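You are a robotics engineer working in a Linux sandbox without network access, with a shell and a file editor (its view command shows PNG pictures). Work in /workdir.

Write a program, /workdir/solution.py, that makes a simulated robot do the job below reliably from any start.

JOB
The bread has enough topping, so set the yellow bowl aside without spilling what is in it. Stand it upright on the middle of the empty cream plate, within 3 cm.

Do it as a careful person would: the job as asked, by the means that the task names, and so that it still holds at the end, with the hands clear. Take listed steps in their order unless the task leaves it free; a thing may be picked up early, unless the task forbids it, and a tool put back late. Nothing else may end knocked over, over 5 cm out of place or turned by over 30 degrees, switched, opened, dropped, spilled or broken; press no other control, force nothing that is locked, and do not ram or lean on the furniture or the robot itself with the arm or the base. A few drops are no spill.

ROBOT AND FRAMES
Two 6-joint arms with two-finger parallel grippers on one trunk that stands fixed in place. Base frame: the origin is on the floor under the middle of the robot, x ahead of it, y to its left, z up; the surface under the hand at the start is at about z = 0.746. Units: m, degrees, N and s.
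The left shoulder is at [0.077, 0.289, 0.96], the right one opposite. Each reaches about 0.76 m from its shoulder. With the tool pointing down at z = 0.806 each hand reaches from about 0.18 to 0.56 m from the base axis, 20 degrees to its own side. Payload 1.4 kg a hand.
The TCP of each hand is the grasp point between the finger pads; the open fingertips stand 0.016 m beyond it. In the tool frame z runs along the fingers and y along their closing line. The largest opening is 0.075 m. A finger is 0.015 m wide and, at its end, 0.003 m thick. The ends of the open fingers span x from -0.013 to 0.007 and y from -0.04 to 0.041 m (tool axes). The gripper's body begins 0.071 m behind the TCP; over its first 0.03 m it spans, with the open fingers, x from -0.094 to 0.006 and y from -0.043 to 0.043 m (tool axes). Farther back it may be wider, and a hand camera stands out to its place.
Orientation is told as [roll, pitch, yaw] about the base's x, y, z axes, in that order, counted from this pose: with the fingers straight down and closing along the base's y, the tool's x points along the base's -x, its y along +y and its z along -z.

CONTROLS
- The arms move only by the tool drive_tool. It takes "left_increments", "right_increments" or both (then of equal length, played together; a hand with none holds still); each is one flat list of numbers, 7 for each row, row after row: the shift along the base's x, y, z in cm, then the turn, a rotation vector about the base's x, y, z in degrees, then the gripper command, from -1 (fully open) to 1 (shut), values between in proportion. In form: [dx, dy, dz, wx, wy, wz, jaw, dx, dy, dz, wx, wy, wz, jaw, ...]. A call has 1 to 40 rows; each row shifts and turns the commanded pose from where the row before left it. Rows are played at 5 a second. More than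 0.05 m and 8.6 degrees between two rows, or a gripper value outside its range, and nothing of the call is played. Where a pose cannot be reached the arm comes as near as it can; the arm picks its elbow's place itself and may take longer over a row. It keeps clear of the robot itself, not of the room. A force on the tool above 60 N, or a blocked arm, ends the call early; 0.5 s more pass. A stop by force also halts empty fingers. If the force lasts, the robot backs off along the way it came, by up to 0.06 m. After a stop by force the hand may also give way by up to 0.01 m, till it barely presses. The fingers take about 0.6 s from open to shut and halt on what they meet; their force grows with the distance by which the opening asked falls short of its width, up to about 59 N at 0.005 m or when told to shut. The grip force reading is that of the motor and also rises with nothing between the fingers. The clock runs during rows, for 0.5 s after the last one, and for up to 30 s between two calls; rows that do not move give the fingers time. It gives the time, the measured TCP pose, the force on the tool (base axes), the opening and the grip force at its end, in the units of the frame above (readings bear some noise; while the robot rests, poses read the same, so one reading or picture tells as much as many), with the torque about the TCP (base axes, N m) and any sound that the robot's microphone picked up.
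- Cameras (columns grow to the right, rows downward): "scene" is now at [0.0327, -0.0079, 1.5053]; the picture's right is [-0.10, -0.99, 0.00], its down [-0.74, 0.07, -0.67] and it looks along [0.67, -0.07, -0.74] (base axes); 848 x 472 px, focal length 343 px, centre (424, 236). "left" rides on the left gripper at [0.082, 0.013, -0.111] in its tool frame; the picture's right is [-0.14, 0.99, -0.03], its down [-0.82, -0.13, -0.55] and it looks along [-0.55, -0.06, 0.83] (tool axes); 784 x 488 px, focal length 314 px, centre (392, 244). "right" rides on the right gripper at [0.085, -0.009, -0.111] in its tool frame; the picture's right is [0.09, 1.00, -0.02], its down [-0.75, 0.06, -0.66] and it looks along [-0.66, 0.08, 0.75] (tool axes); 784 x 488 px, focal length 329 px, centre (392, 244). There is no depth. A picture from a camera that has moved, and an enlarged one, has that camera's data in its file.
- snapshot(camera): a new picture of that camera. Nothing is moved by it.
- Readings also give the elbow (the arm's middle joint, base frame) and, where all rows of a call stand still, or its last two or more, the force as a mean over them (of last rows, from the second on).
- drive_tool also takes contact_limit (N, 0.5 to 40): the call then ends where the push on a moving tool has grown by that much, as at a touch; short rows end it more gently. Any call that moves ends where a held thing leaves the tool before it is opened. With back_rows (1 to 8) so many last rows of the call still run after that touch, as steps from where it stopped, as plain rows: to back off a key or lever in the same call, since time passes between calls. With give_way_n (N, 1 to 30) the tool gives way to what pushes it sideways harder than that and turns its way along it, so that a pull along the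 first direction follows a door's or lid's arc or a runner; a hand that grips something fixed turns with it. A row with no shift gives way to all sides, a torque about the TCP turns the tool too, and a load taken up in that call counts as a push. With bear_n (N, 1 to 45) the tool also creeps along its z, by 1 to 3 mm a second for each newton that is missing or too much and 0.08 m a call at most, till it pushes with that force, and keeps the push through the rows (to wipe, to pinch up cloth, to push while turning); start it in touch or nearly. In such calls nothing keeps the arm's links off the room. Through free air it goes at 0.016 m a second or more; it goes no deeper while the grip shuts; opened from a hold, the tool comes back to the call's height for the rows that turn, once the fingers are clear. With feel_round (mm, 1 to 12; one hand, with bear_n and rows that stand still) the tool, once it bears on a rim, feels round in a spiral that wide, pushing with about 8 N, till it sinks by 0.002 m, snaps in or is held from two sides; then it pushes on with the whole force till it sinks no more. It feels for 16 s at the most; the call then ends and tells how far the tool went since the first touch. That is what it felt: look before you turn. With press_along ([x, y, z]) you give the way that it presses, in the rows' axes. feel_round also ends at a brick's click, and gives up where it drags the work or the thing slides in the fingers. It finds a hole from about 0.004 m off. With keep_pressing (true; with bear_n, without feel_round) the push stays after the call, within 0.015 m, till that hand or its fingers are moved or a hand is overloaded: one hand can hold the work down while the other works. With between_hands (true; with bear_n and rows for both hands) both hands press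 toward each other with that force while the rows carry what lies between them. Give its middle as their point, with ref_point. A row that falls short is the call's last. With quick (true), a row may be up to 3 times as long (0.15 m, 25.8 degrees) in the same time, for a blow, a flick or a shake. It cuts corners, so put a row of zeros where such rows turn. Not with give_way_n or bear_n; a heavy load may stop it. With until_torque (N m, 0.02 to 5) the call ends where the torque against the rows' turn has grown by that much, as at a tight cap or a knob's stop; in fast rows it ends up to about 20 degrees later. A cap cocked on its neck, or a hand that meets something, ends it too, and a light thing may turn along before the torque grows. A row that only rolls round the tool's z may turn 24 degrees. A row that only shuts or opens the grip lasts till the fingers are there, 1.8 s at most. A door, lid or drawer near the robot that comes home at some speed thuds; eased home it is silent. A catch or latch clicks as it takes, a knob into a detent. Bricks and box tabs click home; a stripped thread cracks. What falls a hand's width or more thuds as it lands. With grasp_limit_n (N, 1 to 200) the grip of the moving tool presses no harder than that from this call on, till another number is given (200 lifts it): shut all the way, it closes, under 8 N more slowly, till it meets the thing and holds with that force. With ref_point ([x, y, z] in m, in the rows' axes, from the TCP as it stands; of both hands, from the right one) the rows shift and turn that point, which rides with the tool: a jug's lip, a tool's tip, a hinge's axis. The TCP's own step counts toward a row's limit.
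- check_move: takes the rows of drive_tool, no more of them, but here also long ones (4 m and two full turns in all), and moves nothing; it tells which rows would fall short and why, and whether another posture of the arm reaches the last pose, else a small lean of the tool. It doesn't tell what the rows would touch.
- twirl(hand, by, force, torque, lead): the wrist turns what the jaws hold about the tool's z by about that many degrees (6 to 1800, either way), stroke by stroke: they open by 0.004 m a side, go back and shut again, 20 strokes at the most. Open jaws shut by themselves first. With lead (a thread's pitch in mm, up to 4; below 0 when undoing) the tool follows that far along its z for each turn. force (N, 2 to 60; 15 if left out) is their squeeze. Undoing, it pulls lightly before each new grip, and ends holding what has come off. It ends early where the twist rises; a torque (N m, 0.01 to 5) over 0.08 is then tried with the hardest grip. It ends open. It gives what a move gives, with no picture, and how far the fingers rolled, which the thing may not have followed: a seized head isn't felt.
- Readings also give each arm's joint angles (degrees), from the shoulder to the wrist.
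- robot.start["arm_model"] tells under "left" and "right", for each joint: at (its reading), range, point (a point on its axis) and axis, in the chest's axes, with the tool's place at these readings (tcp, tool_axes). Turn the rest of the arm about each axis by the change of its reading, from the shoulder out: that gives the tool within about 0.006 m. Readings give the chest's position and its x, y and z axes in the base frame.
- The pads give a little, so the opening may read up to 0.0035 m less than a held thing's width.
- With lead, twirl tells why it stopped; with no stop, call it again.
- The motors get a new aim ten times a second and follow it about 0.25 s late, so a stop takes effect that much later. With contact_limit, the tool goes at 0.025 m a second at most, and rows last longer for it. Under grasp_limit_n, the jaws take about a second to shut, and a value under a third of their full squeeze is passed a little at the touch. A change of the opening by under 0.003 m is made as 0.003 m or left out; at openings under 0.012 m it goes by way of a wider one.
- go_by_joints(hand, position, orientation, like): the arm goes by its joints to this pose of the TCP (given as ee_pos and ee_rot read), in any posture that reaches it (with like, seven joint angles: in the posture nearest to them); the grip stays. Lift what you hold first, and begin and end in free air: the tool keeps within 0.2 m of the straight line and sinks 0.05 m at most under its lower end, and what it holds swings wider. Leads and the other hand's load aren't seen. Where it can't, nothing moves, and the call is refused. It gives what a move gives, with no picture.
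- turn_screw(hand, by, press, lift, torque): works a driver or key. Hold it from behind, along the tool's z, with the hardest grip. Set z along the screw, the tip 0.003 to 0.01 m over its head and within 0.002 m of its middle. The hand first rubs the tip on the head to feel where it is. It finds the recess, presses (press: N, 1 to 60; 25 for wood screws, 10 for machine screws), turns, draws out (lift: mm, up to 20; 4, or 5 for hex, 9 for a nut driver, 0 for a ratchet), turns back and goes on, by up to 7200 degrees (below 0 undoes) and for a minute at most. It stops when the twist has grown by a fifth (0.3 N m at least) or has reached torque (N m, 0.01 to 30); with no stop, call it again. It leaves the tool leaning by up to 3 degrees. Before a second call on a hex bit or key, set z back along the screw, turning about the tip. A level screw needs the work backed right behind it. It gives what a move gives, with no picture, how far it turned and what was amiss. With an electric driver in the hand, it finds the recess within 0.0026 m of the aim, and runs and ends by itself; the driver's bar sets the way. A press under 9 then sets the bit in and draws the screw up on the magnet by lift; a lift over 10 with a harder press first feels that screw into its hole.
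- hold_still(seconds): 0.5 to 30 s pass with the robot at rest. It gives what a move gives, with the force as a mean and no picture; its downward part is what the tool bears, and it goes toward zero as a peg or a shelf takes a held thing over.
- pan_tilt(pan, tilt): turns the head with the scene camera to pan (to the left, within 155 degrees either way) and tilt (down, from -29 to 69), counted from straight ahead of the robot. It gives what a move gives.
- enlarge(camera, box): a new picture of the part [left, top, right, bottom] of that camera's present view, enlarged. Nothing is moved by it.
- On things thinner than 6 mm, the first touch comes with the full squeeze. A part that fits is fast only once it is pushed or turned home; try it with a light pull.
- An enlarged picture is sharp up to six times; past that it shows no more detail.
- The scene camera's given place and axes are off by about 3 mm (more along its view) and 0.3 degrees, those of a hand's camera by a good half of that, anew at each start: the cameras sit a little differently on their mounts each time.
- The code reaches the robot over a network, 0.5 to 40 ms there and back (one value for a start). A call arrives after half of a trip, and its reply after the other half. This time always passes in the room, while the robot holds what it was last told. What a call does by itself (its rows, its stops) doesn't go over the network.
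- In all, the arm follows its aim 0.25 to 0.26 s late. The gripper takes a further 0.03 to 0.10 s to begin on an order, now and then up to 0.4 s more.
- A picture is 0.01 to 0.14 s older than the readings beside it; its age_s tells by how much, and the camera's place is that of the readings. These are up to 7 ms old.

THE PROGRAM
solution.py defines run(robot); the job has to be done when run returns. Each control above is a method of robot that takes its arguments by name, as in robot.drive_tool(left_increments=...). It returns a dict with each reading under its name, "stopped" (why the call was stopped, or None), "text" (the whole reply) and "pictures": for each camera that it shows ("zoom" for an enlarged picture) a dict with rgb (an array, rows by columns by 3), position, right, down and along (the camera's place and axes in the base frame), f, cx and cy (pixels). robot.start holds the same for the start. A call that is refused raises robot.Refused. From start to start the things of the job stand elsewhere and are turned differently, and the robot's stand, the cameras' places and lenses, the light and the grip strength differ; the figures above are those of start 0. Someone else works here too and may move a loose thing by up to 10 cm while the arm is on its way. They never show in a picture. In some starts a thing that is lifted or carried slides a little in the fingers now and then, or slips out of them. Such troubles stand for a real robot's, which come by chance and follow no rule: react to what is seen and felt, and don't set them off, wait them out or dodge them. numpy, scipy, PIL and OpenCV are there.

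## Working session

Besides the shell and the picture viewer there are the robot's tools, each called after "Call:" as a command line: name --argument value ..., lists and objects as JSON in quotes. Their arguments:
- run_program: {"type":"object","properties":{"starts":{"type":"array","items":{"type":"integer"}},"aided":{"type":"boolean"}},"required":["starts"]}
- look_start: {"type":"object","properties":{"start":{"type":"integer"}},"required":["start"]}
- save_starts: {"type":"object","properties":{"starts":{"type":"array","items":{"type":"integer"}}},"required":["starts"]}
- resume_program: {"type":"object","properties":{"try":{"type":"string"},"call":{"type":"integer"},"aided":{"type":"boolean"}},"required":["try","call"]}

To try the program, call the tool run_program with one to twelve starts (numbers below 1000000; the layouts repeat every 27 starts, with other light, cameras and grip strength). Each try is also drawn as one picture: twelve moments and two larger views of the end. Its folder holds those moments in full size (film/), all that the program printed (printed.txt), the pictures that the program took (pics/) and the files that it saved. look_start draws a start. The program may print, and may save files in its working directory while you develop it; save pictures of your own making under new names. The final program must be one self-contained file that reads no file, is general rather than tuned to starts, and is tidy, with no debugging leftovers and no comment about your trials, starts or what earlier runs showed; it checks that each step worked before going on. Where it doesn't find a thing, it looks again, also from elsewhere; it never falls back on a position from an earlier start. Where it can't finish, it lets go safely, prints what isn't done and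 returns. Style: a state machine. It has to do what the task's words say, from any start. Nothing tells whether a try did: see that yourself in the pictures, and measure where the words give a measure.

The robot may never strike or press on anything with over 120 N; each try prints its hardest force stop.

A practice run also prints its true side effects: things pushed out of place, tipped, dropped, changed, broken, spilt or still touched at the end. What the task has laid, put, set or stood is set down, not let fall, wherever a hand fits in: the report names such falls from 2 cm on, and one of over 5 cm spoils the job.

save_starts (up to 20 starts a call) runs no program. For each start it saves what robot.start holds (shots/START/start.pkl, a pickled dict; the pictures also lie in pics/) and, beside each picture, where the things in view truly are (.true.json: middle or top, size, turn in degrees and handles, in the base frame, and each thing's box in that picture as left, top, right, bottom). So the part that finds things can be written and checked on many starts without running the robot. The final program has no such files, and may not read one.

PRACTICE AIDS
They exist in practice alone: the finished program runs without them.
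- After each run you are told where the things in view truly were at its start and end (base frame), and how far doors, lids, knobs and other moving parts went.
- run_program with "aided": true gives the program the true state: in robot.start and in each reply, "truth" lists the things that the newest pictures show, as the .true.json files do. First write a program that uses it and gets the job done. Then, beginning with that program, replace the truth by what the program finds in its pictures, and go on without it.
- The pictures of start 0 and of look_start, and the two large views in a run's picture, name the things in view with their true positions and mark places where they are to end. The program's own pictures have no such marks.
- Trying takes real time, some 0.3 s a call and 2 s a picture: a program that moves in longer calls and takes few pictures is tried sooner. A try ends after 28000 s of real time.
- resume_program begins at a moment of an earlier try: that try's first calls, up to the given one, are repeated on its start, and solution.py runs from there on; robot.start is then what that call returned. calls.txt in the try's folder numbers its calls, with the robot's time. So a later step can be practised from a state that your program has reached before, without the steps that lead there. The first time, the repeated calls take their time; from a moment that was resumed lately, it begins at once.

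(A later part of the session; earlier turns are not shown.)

Call:
run_program --starts '[1,2,3,4,5,6,7,8,9,10,11,12]' --aided true

```text
start 1: the program ran to its end; ended at 4 s after 5 calls; force stops 0; side effects: none; picture: runs/003_start1/film.png
truly, at the start (base frame, m): yellow bowl middle [0.433, -0.141, 0.776], turned -28.0 degrees; plate middle [0.545, 0.195, 0.761], turned 9.0 degrees; chocolate chip middle [0.424, -0.179, 0.768], turned -65.0 degrees; chocolate chip middle [0.438, -0.175, 0.774], turned 36.0 degrees; chocolate chip middle [0.426, -0.171, 0.765], turned 43.0 degrees; chocolate chip middle [0.431, -0.176, 0.762], turned -147.0 degrees; chocolate chip middle [0.434, -0.167, 0.77], turned 128.0 degrees; chocolate chip middle [0.419, -0.166, 0.761], turned -124.0 degrees; chocolate chip middle [0.41, -0.16, 0.761], turned 11.0 degrees; chocolate chip middle [0.423, -0.125, 0.761], turned -28.0 degrees; chocolate chip middle [0.445, -0.171, 0.761], turned -108.0 degrees; chocolate chip middle [0.441, -0.125, 0.761], turned -88.0 degrees; chocolate chip middle [0.436, -0.163, 0.76], turned -69.0 degrees; chocolate chip middle [0.411, -0.148, 0.761], turned 37.0 degrees; chocolate chip middle [0.448, -0.161, 0.764], turned -143.0 degrees; chocolate chip middle [0.437, -0.155, 0.761], turned 30.0 degrees
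truly, at the end (base frame, m): yellow bowl middle [0.433, -0.141, 0.776], turned -28.0 degrees; plate middle [0.545, 0.195, 0.761], turned 9.0 degrees; chocolate chip middle [0.424, -0.179, 0.768], turned -65.0 degrees; chocolate chip middle [0.438, -0.175, 0.774], turned 36.0 degrees; chocolate chip middle [0.426, -0.171, 0.765], turned 43.0 degrees; chocolate chip middle [0.431, -0.176, 0.762], turned -147.0 degrees; chocolate chip middle [0.419, -0.166, 0.761], turned -124.0 degrees; chocolate chip middle [0.434, -0.167, 0.77], turned 128.0 degrees; chocolate chip middle [0.41, -0.16, 0.761], turned 11.0 degrees; chocolate chip middle [0.445, -0.171, 0.761], turned -108.0 degrees; chocolate chip middle [0.436, -0.163, 0.76], turned -69.0 degrees; chocolate chip middle [0.411, -0.148, 0.761], turned 37.0 degrees; pink bowl middle [0.568, 0.655, 0.776], turned -69.0 degrees; chocolate chip middle [0.448, -0.161, 0.764], turned -143.0 degrees; chocolate chip middle [0.437, -0.155, 0.761], turned 30.0 degrees; chocolate chip middle [0.457, -0.163, 0.761], turned 40.0 degrees
-0.8]
right_wrist_torque: [-0.02, -0.02, -0.05]
right_finger_gap: 0.0751
right_grip_force: 0.1
right_joint angles: [-37.4, 5.4, 0.0, 99.9, 75.4, 90.2, -37.6]
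right_elbow: [0.0959, -0.3268, 1.223]
left joints allow a turn about the tool's z of: [80.0, -160.0]
right joints allow a turn about the tool's z of: [170.0, -80.0]
chest position: [0.0, 0.0001, 0.9601]
chest axes: [[1.0, 0.0, 0.0], [0.0, 1.0, 0.0], [0.0, 0.0, 1.0]]
head pan, tilt: [4.3, 61.8] [] ['stopped', 'text', 'time', 'left_ee_pos', 'left_ee_rot', 'left_contact_force', 'left_wrist_torque', 'left_finger_gap', 'left_grip_force', 'left_joint angles', 'left_elbow', 'right_ee_pos', 'right_ee_rot', 'right_contact_force', 'right_wrist_torque', 'right_finger_gap', 'right_grip_force', 'right_joint angles', 'right_elbow', "left joints allow a turn about the tool's z of", "right joints allow a turn about the tool's z of", 'chest position', 'chest axes', 'head pan, tilt', 'truth', 'pictures']
time: 4.1
left_ee_pos: [0.249, 0.4507, 0.9788]
left_ee_rot: [0.5, 0.1, 0.1]
left_contact_force: [-1.6, -1.0, -2.2]
left_wrist_torque: [0.1, -0.02, 0.08]
left_finger_gap: 0.0751
left_grip_force: 0.0
left_joint angles: [-32.6, 1.0, 0.0, 103.9, 74.9, 90.5, -32.5]
left_elbow: [0.081, 0.3131, 1.2239]
right_ee_pos: [0.2497, -0.4792, 0.9762]
right_ee_rot: [0.3, 0.6, 0.2]
right_contact_force: [0.4, 0.3, -1.5]
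right_wrist_torque: [-0.03, 0.01, -0.01]
right_finger_gap: 0.0751
right_grip_force: 0.1
right_joint angles: [-37.4, 5.4, 0.0, 99.9, 75.4, 90.2, -37.6]
right_elbow: [0.0959, -0.3268, 1.223]
chest position: [0.0, 0.0001, 0.9601]
chest axes: [[1.0, 0.0, 0.0], [0.0, 1.0, 0.0], [0.0, 0.0, 1.0]]
head pan, tilt: [0.0, 53.9] []
5.90 times; it has an f, cx and cy of its own {'position': array([0.0272, 0.    , 1.4969]), 'right': array([ 1.e-04, -1.e+00,  0.e+00]), 'down': array([-8.081e-01, -1.000e-04, -5.891e-01]), 'along': array([ 5.891e-01,  1.000e-04, -8.081e-01]), 'f': 2024.6, 'cx': 81.8, 'cy': 0.0, 'age_s': 0.03, 'rgb': (472, 848, 3)} ['stopped', 'text', '5.90 times; it has an f, cx and cy of its own', 'truth', 'pictures']
5.90 times; it has an f, cx and cy of its own {'position': array([0.0272, 0.    , 1.497 ]), 'right': array([ 1.e-04, -1.e+00,  0.e+00]), 'down': array([-8.081e-01, -1.000e-04, -5.891e-01]), 'along': array([ 5.891e-01,  1.000e-04, -8.081e-01]), 'f': 2024.6, 'cx': 866.5, 'cy': 206.5, 'age_s': 0.05, 'rgb': (472, 848, 3)} ['stopped', 'text', '5.90 times; it has an f, cx and cy of its own', 'truth', 'pictures']

start 2: the program ran to its end; ended at 4 s after 5 calls; force stops 0; side effects: none; picture: runs/003_start2/film.png
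truly, at the start (base frame, m): yellow bowl middle [0.523, -0.219, 0.766], turned -74.0 degrees; plate middle [0.571, 0.198, 0.751], turned 83.0 degrees; chocolate chip middle [0.531, -0.223, 0.75], turned -78.0 degrees; chocolate chip middle [0.541, -0.214, 0.751], turned -134.0 degrees; chocolate chip middle [0.512, -0.19, 0.752], turned -18.0 degrees; chocolate chip middle [0.528, -0.201, 0.75], turned -74.0 degrees
truly, at the end (base frame, m): yellow bowl middle [0.523, -0.219, 0.766], turned -74.0 degrees; plate middle [0.571, 0.198, 0.751], turned 83.0 degrees; chocolate chip middle [0.531, -0.223, 0.75], turned -78.0 degrees
[0.03, 0.03, -0.06]
right_finger_gap: 0.075
right_grip_force: 0.1
right_joint angles: [-37.6, 5.2, 0.0, 99.4, 75.0, 90.0, -37.4]
right_elbow: [0.0952, -0.327, 1.223]
left joints allow a turn about the tool's z of: [80.0, -160.0]
right joints allow a turn about the tool's z of: [170.0, -80.0]
chest position: [0.0, -0.0001, 0.9601]
chest axes: [[1.0, 0.0, 0.0], [0.0, 1.0, 0.0], [0.0, 0.0, 1.0]]
head pan, tilt: [-7.0, 66.1] [] ['stopped', 'text', 'time', 'left_ee_pos', 'left_ee_rot', 'left_contact_force', 'left_wrist_torque', 'left_finger_gap', 'left_grip_force', 'left_joint angles', 'left_elbow', 'right_ee_pos', 'right_ee_rot', 'right_contact_force', 'right_wrist_torque', 'right_finger_gap', 'right_grip_force', 'right_joint angles', 'right_elbow', "left joints allow a turn about the tool's z of", "right joints allow a turn about the tool's z of", 'chest position', 'chest axes', 'head pan, tilt', 'truth', 'pictures']
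time: 4.1
left_ee_pos: [0.2484, 0.4485, 0.98]
left_ee_rot: [0.5, -0.1, 0.1]
left_contact_force: [-2.1, -2.6, -1.7]
left_wrist_torque: [0.07, 0.01, 0.04]
left_finger_gap: 0.075
left_grip_force: 0.1
left_joint angles: [-32.3, 0.5, 0.0, 104.1, 75.1, 90.4, -32.3]
left_elbow: [0.0788, 0.312, 1.224]
right_ee_pos: [0.2519, -0.481, 0.9785]
right_ee_rot: [-0.2, -0.2, -0.2]
right_contact_force: [2.7, -0.9, 1.8]
right_wrist_torque: [-0.02, -0.01, -0.03]
right_finger_gap: 0.075
right_grip_force: 0.0
right_joint angles: [-37.5, 5.2, 0.0, 99.4, 75.1, 90.0, -37.4]
right_elbow: [0.0952, -0.327, 1.223]
chest position: [0.0, -0.0001, 0.9601]
chest axes: [[1.0, 0.0, 0.0], [0.0, 1.0, 0.0], [0.0, 0.0, 1.0]]
head pan, tilt: [0.0, 54.0] []
5.90 times; it has an f, cx and cy of its own {'position': array([2.7100e-02, 1.0000e-04, 1.4968e+00]), 'right': array([ 7.e-04, -1.e+00,  0.e+00]), 'down': array([-8.093e-01, -6.000e-04, -5.874e-01]), 'along': array([ 5.874e-01,  4.000e-04, -8.093e-01]), 'f': 1677.2, 'cx': 11.0, 'cy': 182.9, 'age_s': 0.037, 'rgb': (472, 848, 3)} ['stopped', 'text', '5.90 times; it has an f, cx and cy of its own', 'truth', 'pictures']
5.90 times; it has an f, cx and cy of its own {'position': array([2.7100e-02, 1.0000e-04, 1.4968e+00]), 'right': array([ 7.e-04, -1.e+00,  0.e+00]), 'down': array([-8.093e-01, -6.000e-04, -5.874e-01]), 'along': array([ 5.874e-01,  4.000e-04, -8.093e-01]), 'f': 1677.2, 'cx': 783.9, 'cy': 241.9, 'age_s': 0.024, 'rgb': (472, 848, 3)} ['stopped', 'text', '5.90 times; it has an f, cx and cy of its own', 'truth', 'pictures']

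start 3: the program ran to its end; ended at 4 s after 5 calls; force stops 0; side effects: none; picture: runs/003_start3/film.png
truly, at the start (base frame, m): yellow bowl middle [0.564, -0.134, 0.777], turned -151.0 degrees; plate middle [0.622, 0.206, 0.761], turned -67.0 degrees; chocolate chip middle [0.569, -0.112, 0.762], turned -86.0 degrees
truly, at the end (base frame, m): yellow bowl middle [0.564, -0.134, 0.777], turned -151.0 degrees; plate middle [0.622, 0.206, 0.761], turned -67.0 degrees
, -3.8]
right_wrist_torque: [-0.05, -0.04, -0.04]
right_finger_gap: 0.0749
right_grip_force: 0.0
right_joint angles: [-37.4, 5.5, 0.0, 100.0, 75.4, 90.3, -37.2]
right_elbow: [0.0961, -0.3271, 1.223]
left joints allow a turn about the tool's z of: [80.0, -160.0]
right joints allow a turn about the tool's z of: [170.0, -80.0]
chest position: [-0.0, -0.0, 0.96]
chest axes: [[1.0, 0.0, 0.0], [0.0, 1.0, 0.0], [0.0, 0.0, 1.0]]
head pan, tilt: [8.5, 47.8] [] ['stopped', 'text', 'time', 'left_ee_pos', 'left_ee_rot', 'left_contact_force', 'left_wrist_torque', 'left_finger_gap', 'left_grip_force', 'left_joint angles', 'left_elbow', 'right_ee_pos', 'right_ee_rot', 'right_contact_force', 'right_wrist_torque', 'right_finger_gap', 'right_grip_force', 'right_joint angles', 'right_elbow', "left joints allow a turn about the tool's z of", "right joints allow a turn about the tool's z of", 'chest position', 'chest axes', 'head pan, tilt', 'truth', 'pictures']
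time: 4.1
left_ee_pos: [0.2478, 0.4502, 0.9792]
left_ee_rot: [0.2, 0.5, 0.2]
left_contact_force: [-1.7, -2.4, -2.0]
left_wrist_torque: [0.05, 0.03, 0.03]
left_finger_gap: 0.0749
left_grip_force: 0.1
left_joint angles: [-32.7, 1.2, 0.0, 103.6, 75.5, 90.5, -32.5]
left_elbow: [0.0819, 0.3139, 1.224]
right_ee_pos: [0.2491, -0.4788, 0.9754]
right_ee_rot: [0.3, 0.9, -0.2]
right_contact_force: [0.3, 1.1, -1.8]
right_wrist_torque: [-0.04, -0.01, -0.07]
right_finger_gap: 0.0749
right_grip_force: 0.0
right_joint angles: [-37.4, 5.5, 0.0, 100.0, 75.4, 90.3, -37.2]
right_elbow: [0.0961, -0.3271, 1.223]
chest position: [-0.0, -0.0, 0.96]
chest axes: [[1.0, 0.0, 0.0], [0.0, 1.0, 0.0], [0.0, 0.0, 1.0]]
head pan, tilt: [0.1, 54.0] []
5.90 times; it has an f, cx and cy of its own {'position': array([0.0271, 0.    , 1.4969]), 'right': array([ 0.001, -1.   ,  0.   ]), 'down': array([-8.087e-01, -8.000e-04, -5.882e-01]), 'along': array([ 5.882e-01,  6.000e-04, -8.087e-01]), 'f': 1776.6, 'cx': 158.5, 'cy': 259.6, 'age_s': 0.036, 'rgb': (472, 848, 3)} ['stopped', 'text', '5.90 times; it has an f, cx and cy of its own', 'truth', 'pictures']
5.90 times; it has an f, cx and cy of its own {'position': array([0.0271, 0.    , 1.4969]), 'right': array([ 0.001, -1.   ,  0.   ]), 'down': array([-8.087e-01, -8.000e-04, -5.882e-01]), 'along': array([ 5.882e-01,  6.000e-04, -8.087e-01]), 'f': 1776.6, 'cx': 813.4, 'cy': 330.4, 'age_s': 0.043, 'rgb': (472, 848, 3)} ['stopped', 'text', '5.90 times; it has an f, cx and cy of its own', 'truth', 'pictures']

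start 4: the program ran to its end; ended at 4 s after 5 calls; force stops 0; side effects: none; picture: runs/003_start4/film.png
truly, at the start (base frame, m): yellow bowl middle [0.476, -0.155, 0.776], turned -175.0 degrees; plate middle [0.624, 0.153, 0.76], turned 164.0 degrees; chocolate chip middle [0.453, -0.13, 0.773], turned -110.0 degrees; chocolate chip middle [0.462, -0.119, 0.767], turned 148.0 degrees; chocolate chip middle [0.45, -0.129, 0.763], turned 6.0 degrees; chocolate chip middle [0.461, -0.135, 0.77], turned -18.0 degrees; chocolate chip middle [0.473, -0.127, 0.76], turned 90.0 degrees; chocolate chip middle [0.461, -0.139, 0.76], turned 145.0 degrees; chocolate chip middle [0.452, -0.147, 0.763], turned 71.0 degrees; chocolate chip middle [0.484, -0.127, 0.761], turned -135.0 degrees; chocolate chip middle [0.464, -0.146, 0.76], turned -117.0 degrees; chocolate chip middle [0.49, -0.138, 0.76], turned -110.0 degrees; chocolate chip middle [0.477, -0.151, 0.76], turned 97.0 degrees; chocolate chip middle [0.471, -0.162, 0.76], turned -178.0 degrees; chocolate chip middle [0.506, -0.149, 0.761], turned -118.0 degrees; chocolate chip middle [0.493, -0.163, 0.76], turned -175.0 degrees
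truly, at the end (base frame, m): yellow bowl middle [0.476, -0.155, 0.776], turned -175.0 degrees; plate middle [0.624, 0.153, 0.76], turned 164.0 degrees; pink bowl middle [0.526, 0.651, 0.776], turned -91.0 degrees; chocolate chip middle [0.478, -0.173, 0.76], turned 126.0 degrees; chocolate chip middle [0.471, -0.162, 0.76], turned -178.0 degrees; chocolate chip middle [0.464, -0.146, 0.76], turned -117.0 degrees; chocolate chip middle [0.453, -0.13, 0.773], turned -110.0 degrees; chocolate chip middle [0.477, -0.151, 0.76], turned 97.0 degrees; chocolate chip middle [0.493, -0.163, 0.76], turned -175.0 degrees; chocolate chip middle [0.461, -0.135, 0.77], turned -18.0 degrees; chocolate chip middle [0.461, -0.139, 0.76], turned 145.0 degrees
que: [0.02, 0.07, -0.07]
right_finger_gap: 0.0749
right_grip_force: 0.1
right_joint angles: [-37.3, 4.9, 0.0, 99.4, 75.5, 90.3, -37.3]
right_elbow: [0.094, -0.3261, 1.223]
left joints allow a turn about the tool's z of: [80.0, -160.0]
right joints allow a turn about the tool's z of: [170.0, -80.0]
chest position: [0.0, 0.0, 0.9599]
chest axes: [[1.0, 0.0, 0.0], [0.0, 1.0, 0.0], [0.0, 0.0, 1.0]]
head pan, tilt: [-17.4, 49.1] [] ['stopped', 'text', 'time', 'left_ee_pos', 'left_ee_rot', 'left_contact_force', 'left_wrist_torque', 'left_finger_gap', 'left_grip_force', 'left_joint angles', 'left_elbow', 'right_ee_pos', 'right_ee_rot', 'right_contact_force', 'right_wrist_torque', 'right_finger_gap', 'right_grip_force', 'right_joint angles', 'right_elbow', "left joints allow a turn about the tool's z of", "right joints allow a turn about the tool's z of", 'chest position', 'chest axes', 'head pan, tilt', 'truth', 'pictures']
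time: 4.2
left_ee_pos: [0.2492, 0.4502, 0.9796]
left_ee_rot: [0.3, 0.0, 0.2]
left_contact_force: [-2.6, -2.1, -1.7]
left_wrist_torque: [0.06, -0.03, 0.03]
left_finger_gap: 0.0749
left_grip_force: 0.0
left_joint angles: [-32.6, 1.0, 0.0, 103.7, 75.1, 90.3, -32.5]
left_elbow: [0.0811, 0.313, 1.224]
right_ee_pos: [0.2505, -0.4796, 0.9804]
right_ee_rot: [-0.4, 0.1, 0.0]
right_contact_force: [2.3, -1.7, 1.4]
right_wrist_torque: [-0.02, 0.08, -0.03]
right_finger_gap: 0.0749
right_grip_force: 0.1
right_joint angles: [-37.3, 4.9, 0.0, 99.4, 75.6, 90.3, -37.3]
right_elbow: [0.094, -0.3261, 1.223]
chest position: [0.0, 0.0, 0.9599]
chest axes: [[1.0, 0.0, 0.0], [0.0, 1.0, 0.0], [0.0, 0.0, 1.0]]
head pan, tilt: [0.0, 53.9] []
5.90 times; it has an f, cx and cy of its own {'position': array([ 2.720e-02, -1.000e-04,  1.497e+00]), 'right': array([-7.e-04, -1.e+00,  0.e+00]), 'down': array([-8.084e-01,  5.000e-04, -5.886e-01]), 'along': array([ 5.886e-01, -4.000e-04, -8.084e-01]), 'f': 1822.1, 'cx': 93.6, 'cy': 106.2, 'age_s': 0.03, 'rgb': (472, 848, 3)} ['stopped', 'text', '5.90 times; it has an f, cx and cy of its own', 'truth', 'pictures']
5.90 times; it has an f, cx and cy of its own {'position': array([ 2.720e-02, -1.000e-04,  1.497e+00]), 'right': array([-7.e-04, -1.e+00,  0.e+00]), 'down': array([-8.085e-01,  5.000e-04, -5.886e-01]), 'along': array([ 5.886e-01, -4.000e-04, -8.085e-01]), 'f': 1822.1, 'cx': 724.9, 'cy': 330.4, 'age_s': 0.037, 'rgb': (472, 848, 3)} ['stopped', 'text', '5.90 times; it has an f, cx and cy of its own', 'truth', 'pictures']

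start 5: the program ran to its end; ended at 4 s after 5 calls; force stops 0; side effects: none; picture: runs/003_start5/film.png
truly, at the start (base frame, m): yellow bowl middle [0.516, -0.127, 0.777], turned 135.0 degrees; plate middle [0.529, 0.233, 0.762], turned 14.0 degrees; chocolate chip middle [0.521, -0.093, 0.775], turned -160.0 degrees; chocolate chip middle [0.519, -0.091, 0.765], turned -44.0 degrees; chocolate chip middle [0.507, -0.104, 0.765], turned 21.0 degrees; chocolate chip middle [0.503, -0.14, 0.762], turned 76.0 degrees; chocolate chip middle [0.522, -0.103, 0.771], turned -69.0 degrees; chocolate chip middle [0.535, -0.094, 0.769], turned 98.0 degrees; chocolate chip middle [0.519, -0.105, 0.762], turned 95.0 degrees; chocolate chip middle [0.521, -0.146, 0.762], turned 135.0 degrees; chocolate chip middle [0.515, -0.113, 0.762], turned -167.0 degrees; chocolate chip middle [0.536, -0.107, 0.762], turned 40.0 degrees; chocolate chip middle [0.54, -0.147, 0.763], turned -168.0 degrees; chocolate chip middle [0.52, -0.126, 0.762], turned 47.0 degrees; chocolate chip middle [0.538, -0.127, 0.762], turned -160.0 degrees
truly, at the end (base frame, m): yellow bowl middle [0.516, -0.127, 0.777], turned 135.0 degrees; plate middle [0.529, 0.233, 0.762], turned 14.0 degrees
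 1.3, -4.3]
right_wrist_torque: [-0.07, -0.01, -0.03]
right_finger_gap: 0.0751
right_grip_force: 0.1
right_joint angles: [-37.2, 5.5, 0.0, 100.2, 75.2, 90.5, -37.0]
right_elbow: [0.0959, -0.3267, 1.223]
left joints allow a turn about the tool's z of: [80.0, -160.0]
right joints allow a turn about the tool's z of: [170.0, -80.0]
chest position: [-0.0001, 0.0, 0.96]
chest axes: [[1.0, 0.0, 0.0], [0.0, 1.0, 0.0], [0.0, 0.0, 1.0]]
head pan, tilt: [-7.0, 45.9] [] ['stopped', 'text', 'time', 'left_ee_pos', 'left_ee_rot', 'left_contact_force', 'left_wrist_torque', 'left_finger_gap', 'left_grip_force', 'left_joint angles', 'left_elbow', 'right_ee_pos', 'right_ee_rot', 'right_contact_force', 'right_wrist_torque', 'right_finger_gap', 'right_grip_force', 'right_joint angles', 'right_elbow', "left joints allow a turn about the tool's z of", "right joints allow a turn about the tool's z of", 'chest position', 'chest axes', 'head pan, tilt', 'truth', 'pictures']
time: 4.1
left_ee_pos: [0.245, 0.448, 0.9796]
left_ee_rot: [0.3, 0.8, 0.2]
left_contact_force: [-2.6, -2.4, -1.6]
left_wrist_torque: [0.07, 0.06, 0.03]
left_finger_gap: 0.0751
left_grip_force: 0.0
left_joint angles: [-32.4, 0.6, 0.0, 104.2, 75.7, 90.7, -32.3]
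left_elbow: [0.079, 0.3121, 1.2239]
right_ee_pos: [0.2493, -0.4785, 0.9747]
right_ee_rot: [0.1, 1.1, -0.2]
right_contact_force: [0.8, 0.6, -1.9]
right_wrist_torque: [-0.06, -0.04, -0.06]
right_finger_gap: 0.0751
right_grip_force: 0.1
right_joint angles: [-37.2, 5.6, 0.0, 100.2, 75.2, 90.5, -36.9]
right_elbow: [0.096, -0.3281, 1.223]
chest position: [-0.0001, 0.0, 0.96]
chest axes: [[1.0, 0.0, 0.0], [0.0, 1.0, 0.0], [0.0, 0.0, 1.0]]
head pan, tilt: [0.1, 54.0] []
5.90 times; it has an f, cx and cy of its own {'position': array([2.7100e-02, 1.0000e-04, 1.4969e+00]), 'right': array([ 0.0016, -1.    ,  0.    ]), 'down': array([-0.8093, -0.0013, -0.5874]), 'along': array([ 0.5874,  0.0009, -0.8093]), 'f': 1837.5, 'cx': 158.5, 'cy': 182.9, 'age_s': 0.046, 'rgb': (472, 848, 3)} ['stopped', 'text', '5.90 times; it has an f, cx and cy of its own', 'truth', 'pictures']
5.90 times; it has an f, cx and cy of its own {'position': array([2.7100e-02, 1.0000e-04, 1.4969e+00]), 'right': array([ 0.0016, -1.    ,  0.    ]), 'down': array([-0.8093, -0.0013, -0.5873]), 'along': array([ 0.5873,  0.0009, -0.8093]), 'f': 1837.5, 'cx': 907.8, 'cy': 188.8, 'age_s': 0.039, 'rgb': (472, 848, 3)} ['stopped', 'text', '5.90 times; it has an f, cx and cy of its own', 'truth', 'pictures']

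start 6: the program ran to its end; ended at 4 s after 5 calls; force stops 0; side effects: none; picture: runs/003_start6/film.png
truly, at the start (base frame, m): yellow bowl middle [0.535, -0.277, 0.772], turned 151.0 degrees; plate middle [0.599, 0.022, 0.757], turned -177.0 degrees; chocolate chip middle [0.53, -0.242, 0.77], turned -144.0 degrees; chocolate chip middle [0.528, -0.24, 0.76], turned -28.0 degrees; chocolate chip middle [0.544, -0.239, 0.764], turned 114.0 degrees; chocolate chip middle [0.534, -0.251, 0.766], turned -52.0 degrees; chocolate chip middle [0.531, -0.254, 0.756], turned 111.0 degrees; chocolate chip middle [0.545, -0.293, 0.756], turned 151.0 degrees; chocolate chip middle [0.548, -0.251, 0.757], turned 56.0 degrees; chocolate chip middle [0.53, -0.263, 0.757], turned -151.0 degrees
truly, at the end (base frame, m): yellow bowl middle [0.535, -0.277, 0.772], turned 151.0 degrees; plate middle [0.599, 0.022, 0.757], turned -177.0 degrees; chocolate chip middle [0.545, -0.293, 0.756], turned 151.0 degrees; chocolate chip middle [0.563, -0.288, 0.757], turned -152.0 degrees
rist_torque: [0.0, 0.0, 0.08]
right_finger_gap: 0.075
right_grip_force: 0.1
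right_joint angles: [-37.7, 5.4, 0.0, 99.3, 75.1, 90.2, -37.7]
right_elbow: [0.0953, -0.3272, 1.223]
left joints allow a turn about the tool's z of: [80.0, -160.0]
right joints allow a turn about the tool's z of: [170.0, -80.0]
chest position: [0.0001, -0.0002, 0.96]
chest axes: [[1.0, 0.0, 0.0], [0.0, 1.0, 0.0], [0.0, 0.0, 1.0]]
head pan, tilt: [0.7, 46.0] [] ['stopped', 'text', 'time', 'left_ee_pos', 'left_ee_rot', 'left_contact_force', 'left_wrist_torque', 'left_finger_gap', 'left_grip_force', 'left_joint angles', 'left_elbow', 'right_ee_pos', 'right_ee_rot', 'right_contact_force', 'right_wrist_torque', 'right_finger_gap', 'right_grip_force', 'right_joint angles', 'right_elbow', "left joints allow a turn about the tool's z of", "right joints allow a turn about the tool's z of", 'chest position', 'chest axes', 'head pan, tilt', 'truth', 'pictures']
time: 4.0
left_ee_pos: [0.2502, 0.4505, 0.9787]
left_ee_rot: [0.4, 0.2, -0.1]
left_contact_force: [-1.5, -1.8, -2.6]
left_wrist_torque: [0.04, -0.01, 0.06]
left_finger_gap: 0.075
left_grip_force: 0.1
left_joint angles: [-32.5, 1.3, 0.0, 103.6, 75.0, 90.4, -32.6]
left_elbow: [0.0819, 0.3139, 1.2238]
right_ee_pos: [0.2513, -0.4826, 0.9785]
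right_ee_rot: [-0.3, -0.1, 0.0]
right_contact_force: [2.3, -2.5, 1.4]
right_wrist_torque: [-0.02, -0.04, 0.03]
right_finger_gap: 0.075
right_grip_force: 0.0
right_joint angles: [-37.7, 5.4, 0.0, 99.3, 75.1, 90.2, -37.7]
right_elbow: [0.0958, -0.3272, 1.2231]
chest position: [0.0001, -0.0002, 0.96]
chest axes: [[1.0, 0.0, 0.0], [0.0, 1.0, 0.0], [0.0, 0.0, 1.0]]
head pan, tilt: [0.0, 53.9] []
5.90 times; it has an f, cx and cy of its own {'position': array([ 0.0273, -0.    ,  1.497 ]), 'right': array([ 3.e-04, -1.e+00,  0.e+00]), 'down': array([-8.077e-01, -2.000e-04, -5.896e-01]), 'along': array([ 5.896e-01,  2.000e-04, -8.077e-01]), 'f': 2123.5, 'cx': -236.8, 'cy': 194.7, 'age_s': 0.04, 'rgb': (472, 848, 3)} ['stopped', 'text', '5.90 times; it has an f, cx and cy of its own', 'truth', 'pictures']
5.90 times; it has an f, cx and cy of its own {'position': array([ 0.0273, -0.    ,  1.497 ]), 'right': array([ 3.e-04, -1.e+00,  0.e+00]), 'down': array([-8.077e-01, -2.000e-04, -5.895e-01]), 'along': array([ 5.895e-01,  2.000e-04, -8.077e-01]), 'f': 2123.5, 'cx': 477.1, 'cy': 295.0, 'age_s': 0.05, 'rgb': (472, 848, 3)} ['stopped', 'text', '5.90 times; it has an f, cx and cy of its own', 'truth', 'pictures']

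start 7: the program ran to its end; ended at 4 s after 5 calls; force stops 0; side effects: none; picture: runs/003_start7/film.png
truly, at the start (base frame, m): yellow bowl middle [0.524, -0.278, 0.773], turned -135.0 degrees; plate middle [0.638, 0.091, 0.758], turned 76.0 degrees; chocolate chip middle [0.537, -0.29, 0.758], turned 166.0 degrees; chocolate chip middle [0.512, -0.251, 0.758], turned -95.0 degrees; chocolate chip middle [0.523, -0.255, 0.758], turned -70.0 degrees
truly, at the end (base frame, m): yellow bowl middle [0.524, -0.278, 0.773], turned -135.0 degrees; plate middle [0.638, 0.091, 0.758], turned 76.0 degrees; chocolate chip middle [0.537, -0.29, 0.758], turned 166.0 degrees; pink bowl middle [0.608, 0.584, 0.773], turned -76.0 degrees
_wrist_torque: [-0.05, 0.0, 0.06]
right_finger_gap: 0.075
right_grip_force: 0.0
right_joint angles: [-37.9, 5.6, 0.0, 98.9, 75.5, 90.3, -38.0]
right_elbow: [0.0958, -0.328, 1.2229]
left joints allow a turn about the tool's z of: [80.0, -160.0]
right joints allow a turn about the tool's z of: [170.0, -80.0]
chest position: [-0.0, -0.0002, 0.9599]
chest axes: [[1.0, 0.0, 0.0], [0.0, 1.0, 0.0], [0.0, 0.0, 1.0]]
head pan, tilt: [-10.5, 45.1] [] ['stopped', 'text', 'time', 'left_ee_pos', 'left_ee_rot', 'left_contact_force', 'left_wrist_torque', 'left_finger_gap', 'left_grip_force', 'left_joint angles', 'left_elbow', 'right_ee_pos', 'right_ee_rot', 'right_contact_force', 'right_wrist_torque', 'right_finger_gap', 'right_grip_force', 'right_joint angles', 'right_elbow', "left joints allow a turn about the tool's z of", "right joints allow a turn about the tool's z of", 'chest position', 'chest axes', 'head pan, tilt', 'truth', 'pictures']
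time: 4.1
left_ee_pos: [0.2479, 0.4497, 0.9788]
left_ee_rot: [0.3, 0.2, 0.2]
left_contact_force: [-1.7, -1.5, -2.5]
left_wrist_torque: [0.07, 0.0, 0.03]
left_finger_gap: 0.075
left_grip_force: 0.0
left_joint angles: [-32.7, 0.9, 0.0, 104.1, 75.1, 90.3, -32.5]
left_elbow: [0.0799, 0.313, 1.2238]
right_ee_pos: [0.2505, -0.4838, 0.9792]
right_ee_rot: [-0.2, 0.2, 0.1]
right_contact_force: [2.4, -2.2, 0.6]
right_wrist_torque: [-0.03, -0.02, 0.01]
right_finger_gap: 0.075
right_grip_force: 0.0
right_joint angles: [-37.9, 5.6, 0.0, 98.9, 75.5, 90.3, -38.0]
right_elbow: [0.0958, -0.328, 1.2229]
chest position: [-0.0, -0.0002, 0.9599]
chest axes: [[1.0, 0.0, 0.0], [0.0, 1.0, 0.0], [0.0, 0.0, 1.0]]
head pan, tilt: [0.1, 54.0] []
5.90 times; it has an f, cx and cy of its own {'position': array([2.7200e-02, 1.0000e-04, 1.4969e+00]), 'right': array([ 0.0014, -1.    ,  0.    ]), 'down': array([-0.8088, -0.0011, -0.588 ]), 'along': array([ 5.880e-01,  8.000e-04, -8.088e-01]), 'f': 1874.9, 'cx': -166.0, 'cy': 188.8, 'age_s': 0.12, 'rgb': (472, 848, 3)} ['stopped', 'text', '5.90 times; it has an f, cx and cy of its own', 'truth', 'pictures']
5.90 times; it has an f, cx and cy of its own {'position': array([2.7200e-02, 1.0000e-04, 1.4969e+00]), 'right': array([ 0.0014, -1.    ,  0.    ]), 'down': array([-0.8088, -0.0011, -0.588 ]), 'along': array([ 5.880e-01,  8.000e-04, -8.088e-01]), 'f': 1874.9, 'cx': 601.0, 'cy': 354.0, 'age_s': 0.13, 'rgb': (472, 848, 3)} ['stopped', 'text', '5.90 times; it has an f, cx and cy of its own', 'truth', 'pictures']

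start 8: the program ran to its end; ended at 4 s after 5 calls; force stops 0; side effects: none; picture: runs/003_start8/film.png
truly, at the start (base frame, m): yellow bowl middle [0.557, -0.059, 0.777], turned 45.0 degrees; plate middle [0.561, 0.158, 0.761], turned 154.0 degrees; chocolate chip middle [0.537, -0.083, 0.762], turned 101.0 degrees; chocolate chip middle [0.544, -0.046, 0.761], turned -14.0 degrees; chocolate chip middle [0.557, -0.081, 0.761], turned 110.0 degrees; chocolate chip middle [0.558, -0.063, 0.761], turned -44.0 degrees; chocolate chip middle [0.556, -0.05, 0.761], turned 41.0 degrees; chocolate chip middle [0.568, -0.086, 0.762], turned 85.0 degrees; chocolate chip middle [0.571, -0.059, 0.761], turned 103.0 degrees; chocolate chip middle [0.581, -0.065, 0.771], turned -159.0 degrees; chocolate chip middle [0.577, -0.079, 0.761], turned -51.0 degrees; chocolate chip middle [0.572, -0.044, 0.761], turned 6.0 degrees; chocolate chip middle [0.583, -0.074, 0.765], turned 117.0 degrees; chocolate chip middle [0.58, -0.05, 0.764], turned -69.0 degrees; chocolate chip middle [0.591, -0.064, 0.774], turned 109.0 degrees; chocolate chip middle [0.59, -0.078, 0.768], turned 8.0 degrees
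truly, at the end (base frame, m): yellow bowl middle [0.557, -0.059, 0.777], turned 45.0 degrees; plate middle [0.561, 0.158, 0.761], turned 154.0 degrees; pink bowl middle [0.562, 0.672, 0.777], turned -65.0 degrees
.3]
right_wrist_torque: [-0.07, -0.01, -0.08]
right_finger_gap: 0.0749
right_grip_force: 0.0
right_joint angles: [-37.6, 4.6, 0.0, 100.0, 75.0, 90.6, -37.5]
right_elbow: [0.0929, -0.3249, 1.223]
left joints allow a turn about the tool's z of: [80.0, -160.0]
right joints allow a turn about the tool's z of: [170.0, -80.0]
chest position: [-0.0, 0.0, 0.96]
chest axes: [[1.0, 0.0, 0.0], [0.0, 1.0, 0.0], [0.0, 0.0, 1.0]]
head pan, tilt: [23.5, 51.1] [] ['stopped', 'text', 'time', 'left_ee_pos', 'left_ee_rot', 'left_contact_force', 'left_wrist_torque', 'left_finger_gap', 'left_grip_force', 'left_joint angles', 'left_elbow', 'right_ee_pos', 'right_ee_rot', 'right_contact_force', 'right_wrist_torque', 'right_finger_gap', 'right_grip_force', 'right_joint angles', 'right_elbow', "left joints allow a turn about the tool's z of", "right joints allow a turn about the tool's z of", 'chest position', 'chest axes', 'head pan, tilt', 'truth', 'pictures']
time: 4.2
left_ee_pos: [0.2491, 0.4494, 0.9771]
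left_ee_rot: [-0.1, 0.7, 0.1]
left_contact_force: [0.6, 0.2, -1.3]
left_wrist_torque: [0.02, -0.01, 0.03]
left_finger_gap: 0.0749
left_grip_force: 0.0
left_joint angles: [-32.5, 1.6, 0.0, 103.7, 75.3, 90.3, -32.4]
left_elbow: [0.083, 0.315, 1.224]
right_ee_pos: [0.2491, -0.4815, 0.9794]
right_ee_rot: [-0.8, 0.0, 0.0]
right_contact_force: [-2.2, 3.0, -1.4]
right_wrist_torque: [-0.08, -0.03, -0.02]
right_finger_gap: 0.0749
right_grip_force: 0.1
right_joint angles: [-37.6, 4.6, 0.0, 100.0, 75.0, 90.6, -37.5]
right_elbow: [0.0929, -0.3249, 1.223]
chest position: [-0.0, 0.0, 0.96]
chest axes: [[1.0, 0.0, 0.0], [0.0, 1.0, 0.0], [0.0, 0.0, 1.0]]
head pan, tilt: [0.0, 54.0] []
5.90 times; it has an f, cx and cy of its own {'position': array([0.0271, 0.    , 1.4968]), 'right': array([-2.e-04, -1.e+00,  0.e+00]), 'down': array([-8.095e-01,  2.000e-04, -5.871e-01]), 'along': array([ 5.871e-01, -1.000e-04, -8.095e-01]), 'f': 2245.8, 'cx': 276.5, 'cy': 253.7, 'age_s': 0.047, 'rgb': (472, 848, 3)} ['stopped', 'text', '5.90 times; it has an f, cx and cy of its own', 'truth', 'pictures']
5.90 times; it has an f, cx and cy of its own {'position': array([0.0271, 0.    , 1.4968]), 'right': array([-2.e-04, -1.e+00,  0.e+00]), 'down': array([-8.095e-01,  2.000e-04, -5.871e-01]), 'along': array([ 5.871e-01, -1.000e-04, -8.095e-01]), 'f': 2245.8, 'cx': 819.3, 'cy': 241.9, 'age_s': 0.034, 'rgb': (472, 848, 3)} ['stopped', 'text', '5.90 times; it has an f, cx and cy of its own', 'truth', 'pictures']

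start 9: the program ran to its end; ended at 4 s after 5 calls; force stops 0; side effects: none; picture: runs/003_start9/film.png
truly, at the start (base frame, m): yellow bowl middle [0.576, -0.148, 0.776], turned 138.0 degrees; plate middle [0.511, 0.204, 0.761], turned 53.0 degrees
truly, at the end (base frame, m): yellow bowl middle [0.576, -0.148, 0.776], turned 138.0 degrees; plate middle [0.511, 0.204, 0.761], turned 53.0 degrees; pink bowl middle [0.516, 0.678, 0.776], turned -141.0 degrees
torque: [0.0, 0.07, -0.06]
right_finger_gap: 0.0749
right_grip_force: 0.1
right_joint angles: [-37.4, 5.3, 0.0, 99.4, 75.5, 90.5, -37.3]
right_elbow: [0.0951, -0.3271, 1.223]
left joints allow a turn about the tool's z of: [80.0, -160.0]
right joints allow a turn about the tool's z of: [170.0, -80.0]
chest position: [-0.0001, 0.0, 0.9601]
chest axes: [[1.0, 0.0, 0.0], [0.0, 1.0, 0.0], [0.0, 0.0, 1.0]]
head pan, tilt: [-15.4, 67.0] [] ['stopped', 'text', 'time', 'left_ee_pos', 'left_ee_rot', 'left_contact_force', 'left_wrist_torque', 'left_finger_gap', 'left_grip_force', 'left_joint angles', 'left_elbow', 'right_ee_pos', 'right_ee_rot', 'right_contact_force', 'right_wrist_torque', 'right_finger_gap', 'right_grip_force', 'right_joint angles', 'right_elbow', "left joints allow a turn about the tool's z of", "right joints allow a turn about the tool's z of", 'chest position', 'chest axes', 'head pan, tilt', 'truth', 'pictures']
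time: 4.1
left_ee_pos: [0.2497, 0.4498, 0.9789]
left_ee_rot: [0.8, -0.1, 0.2]
left_contact_force: [-2.0, -2.2, -0.6]
left_wrist_torque: [0.06, 0.02, 0.02]
left_finger_gap: 0.0749
left_grip_force: 0.0
left_joint angles: [-32.3, 0.7, 0.0, 104.2, 74.7, 90.6, -32.1]
left_elbow: [0.0788, 0.312, 1.224]
right_ee_pos: [0.2501, -0.4807, 0.979]
right_ee_rot: [-0.2, 0.5, -0.1]
right_contact_force: [2.0, 0.0, 0.8]
right_wrist_torque: [0.0, 0.01, -0.03]
right_finger_gap: 0.0749
right_grip_force: 0.0
right_joint angles: [-37.4, 5.3, 0.0, 99.4, 75.5, 90.5, -37.3]
right_elbow: [0.0951, -0.3271, 1.223]
chest position: [-0.0001, 0.0, 0.9601]
chest axes: [[1.0, 0.0, 0.0], [0.0, 1.0, 0.0], [0.0, 0.0, 1.0]]
head pan, tilt: [-0.1, 54.1] []
5.90 times; it has an f, cx and cy of its own {'position': array([ 2.7100e-02, -1.0000e-04,  1.4968e+00]), 'right': array([-0.0011, -1.    ,  0.    ]), 'down': array([-0.8096,  0.0009, -0.587 ]), 'along': array([ 5.870e-01, -7.000e-04, -8.096e-01]), 'f': 1955.0, 'cx': 111.3, 'cy': 283.2, 'age_s': 0.078, 'rgb': (472, 848, 3)} ['stopped', 'text', '5.90 times; it has an f, cx and cy of its own', 'truth', 'pictures']
5.90 times; it has an f, cx and cy of its own {'position': array([ 2.7100e-02, -1.0000e-04,  1.4968e+00]), 'right': array([-0.0011, -1.    ,  0.    ]), 'down': array([-0.8096,  0.0009, -0.587 ]), 'along': array([ 5.870e-01, -7.000e-04, -8.096e-01]), 'f': 1955.0, 'cx': 884.2, 'cy': 147.5, 'age_s': 0.065, 'rgb': (472, 848, 3)} ['stopped', 'text', '5.90 times; it has an f, cx and cy of its own', 'truth', 'pictures']

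start 10: the program ran to its end; ended at 4 s after 5 calls; force stops 0; side effects: none; picture: runs/003_start10/film.png
truly, at the start (base frame, m): yellow bowl middle [0.54, -0.081, 0.772], turned -166.0 degrees; plate middle [0.677, 0.199, 0.756], turned -104.0 degrees; chocolate chip middle [0.513, -0.059, 0.769], turned -101.0 degrees; chocolate chip middle [0.522, -0.063, 0.766], turned -10.0 degrees; chocolate chip middle [0.544, -0.052, 0.757], turned -126.0 degrees; chocolate chip middle [0.551, -0.061, 0.757], turned -101.0 degrees; chocolate chip middle [0.536, -0.089, 0.756], turned -170.0 degrees; chocolate chip middle [0.569, -0.07, 0.757], turned -109.0 degrees; chocolate chip middle [0.545, -0.099, 0.756], turned 135.0 degrees
truly, at the end (base frame, m): yellow bowl middle [0.54, -0.081, 0.772], turned -166.0 degrees; plate middle [0.677, 0.199, 0.756], turned -104.0 degrees
-0.04]
right_finger_gap: 0.075
right_grip_force: 0.1
right_joint angles: [-37.4, 5.5, 0.0, 100.0, 75.3, 90.1, -37.6]
right_elbow: [0.0962, -0.328, 1.223]
left joints allow a turn about the tool's z of: [80.0, -160.0]
right joints allow a turn about the tool's z of: [170.0, -80.0]
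chest position: [-0.0001, 0.0001, 0.96]
chest axes: [[1.0, 0.0, 0.0], [0.0, 1.0, 0.0], [0.0, 0.0, 1.0]]
head pan, tilt: [7.8, 47.3] [] ['stopped', 'text', 'time', 'left_ee_pos', 'left_ee_rot', 'left_contact_force', 'left_wrist_torque', 'left_finger_gap', 'left_grip_force', 'left_joint angles', 'left_elbow', 'right_ee_pos', 'right_ee_rot', 'right_contact_force', 'right_wrist_torque', 'right_finger_gap', 'right_grip_force', 'right_joint angles', 'right_elbow', "left joints allow a turn about the tool's z of", "right joints allow a turn about the tool's z of", 'chest position', 'chest axes', 'head pan, tilt', 'truth', 'pictures']
time: 4.1
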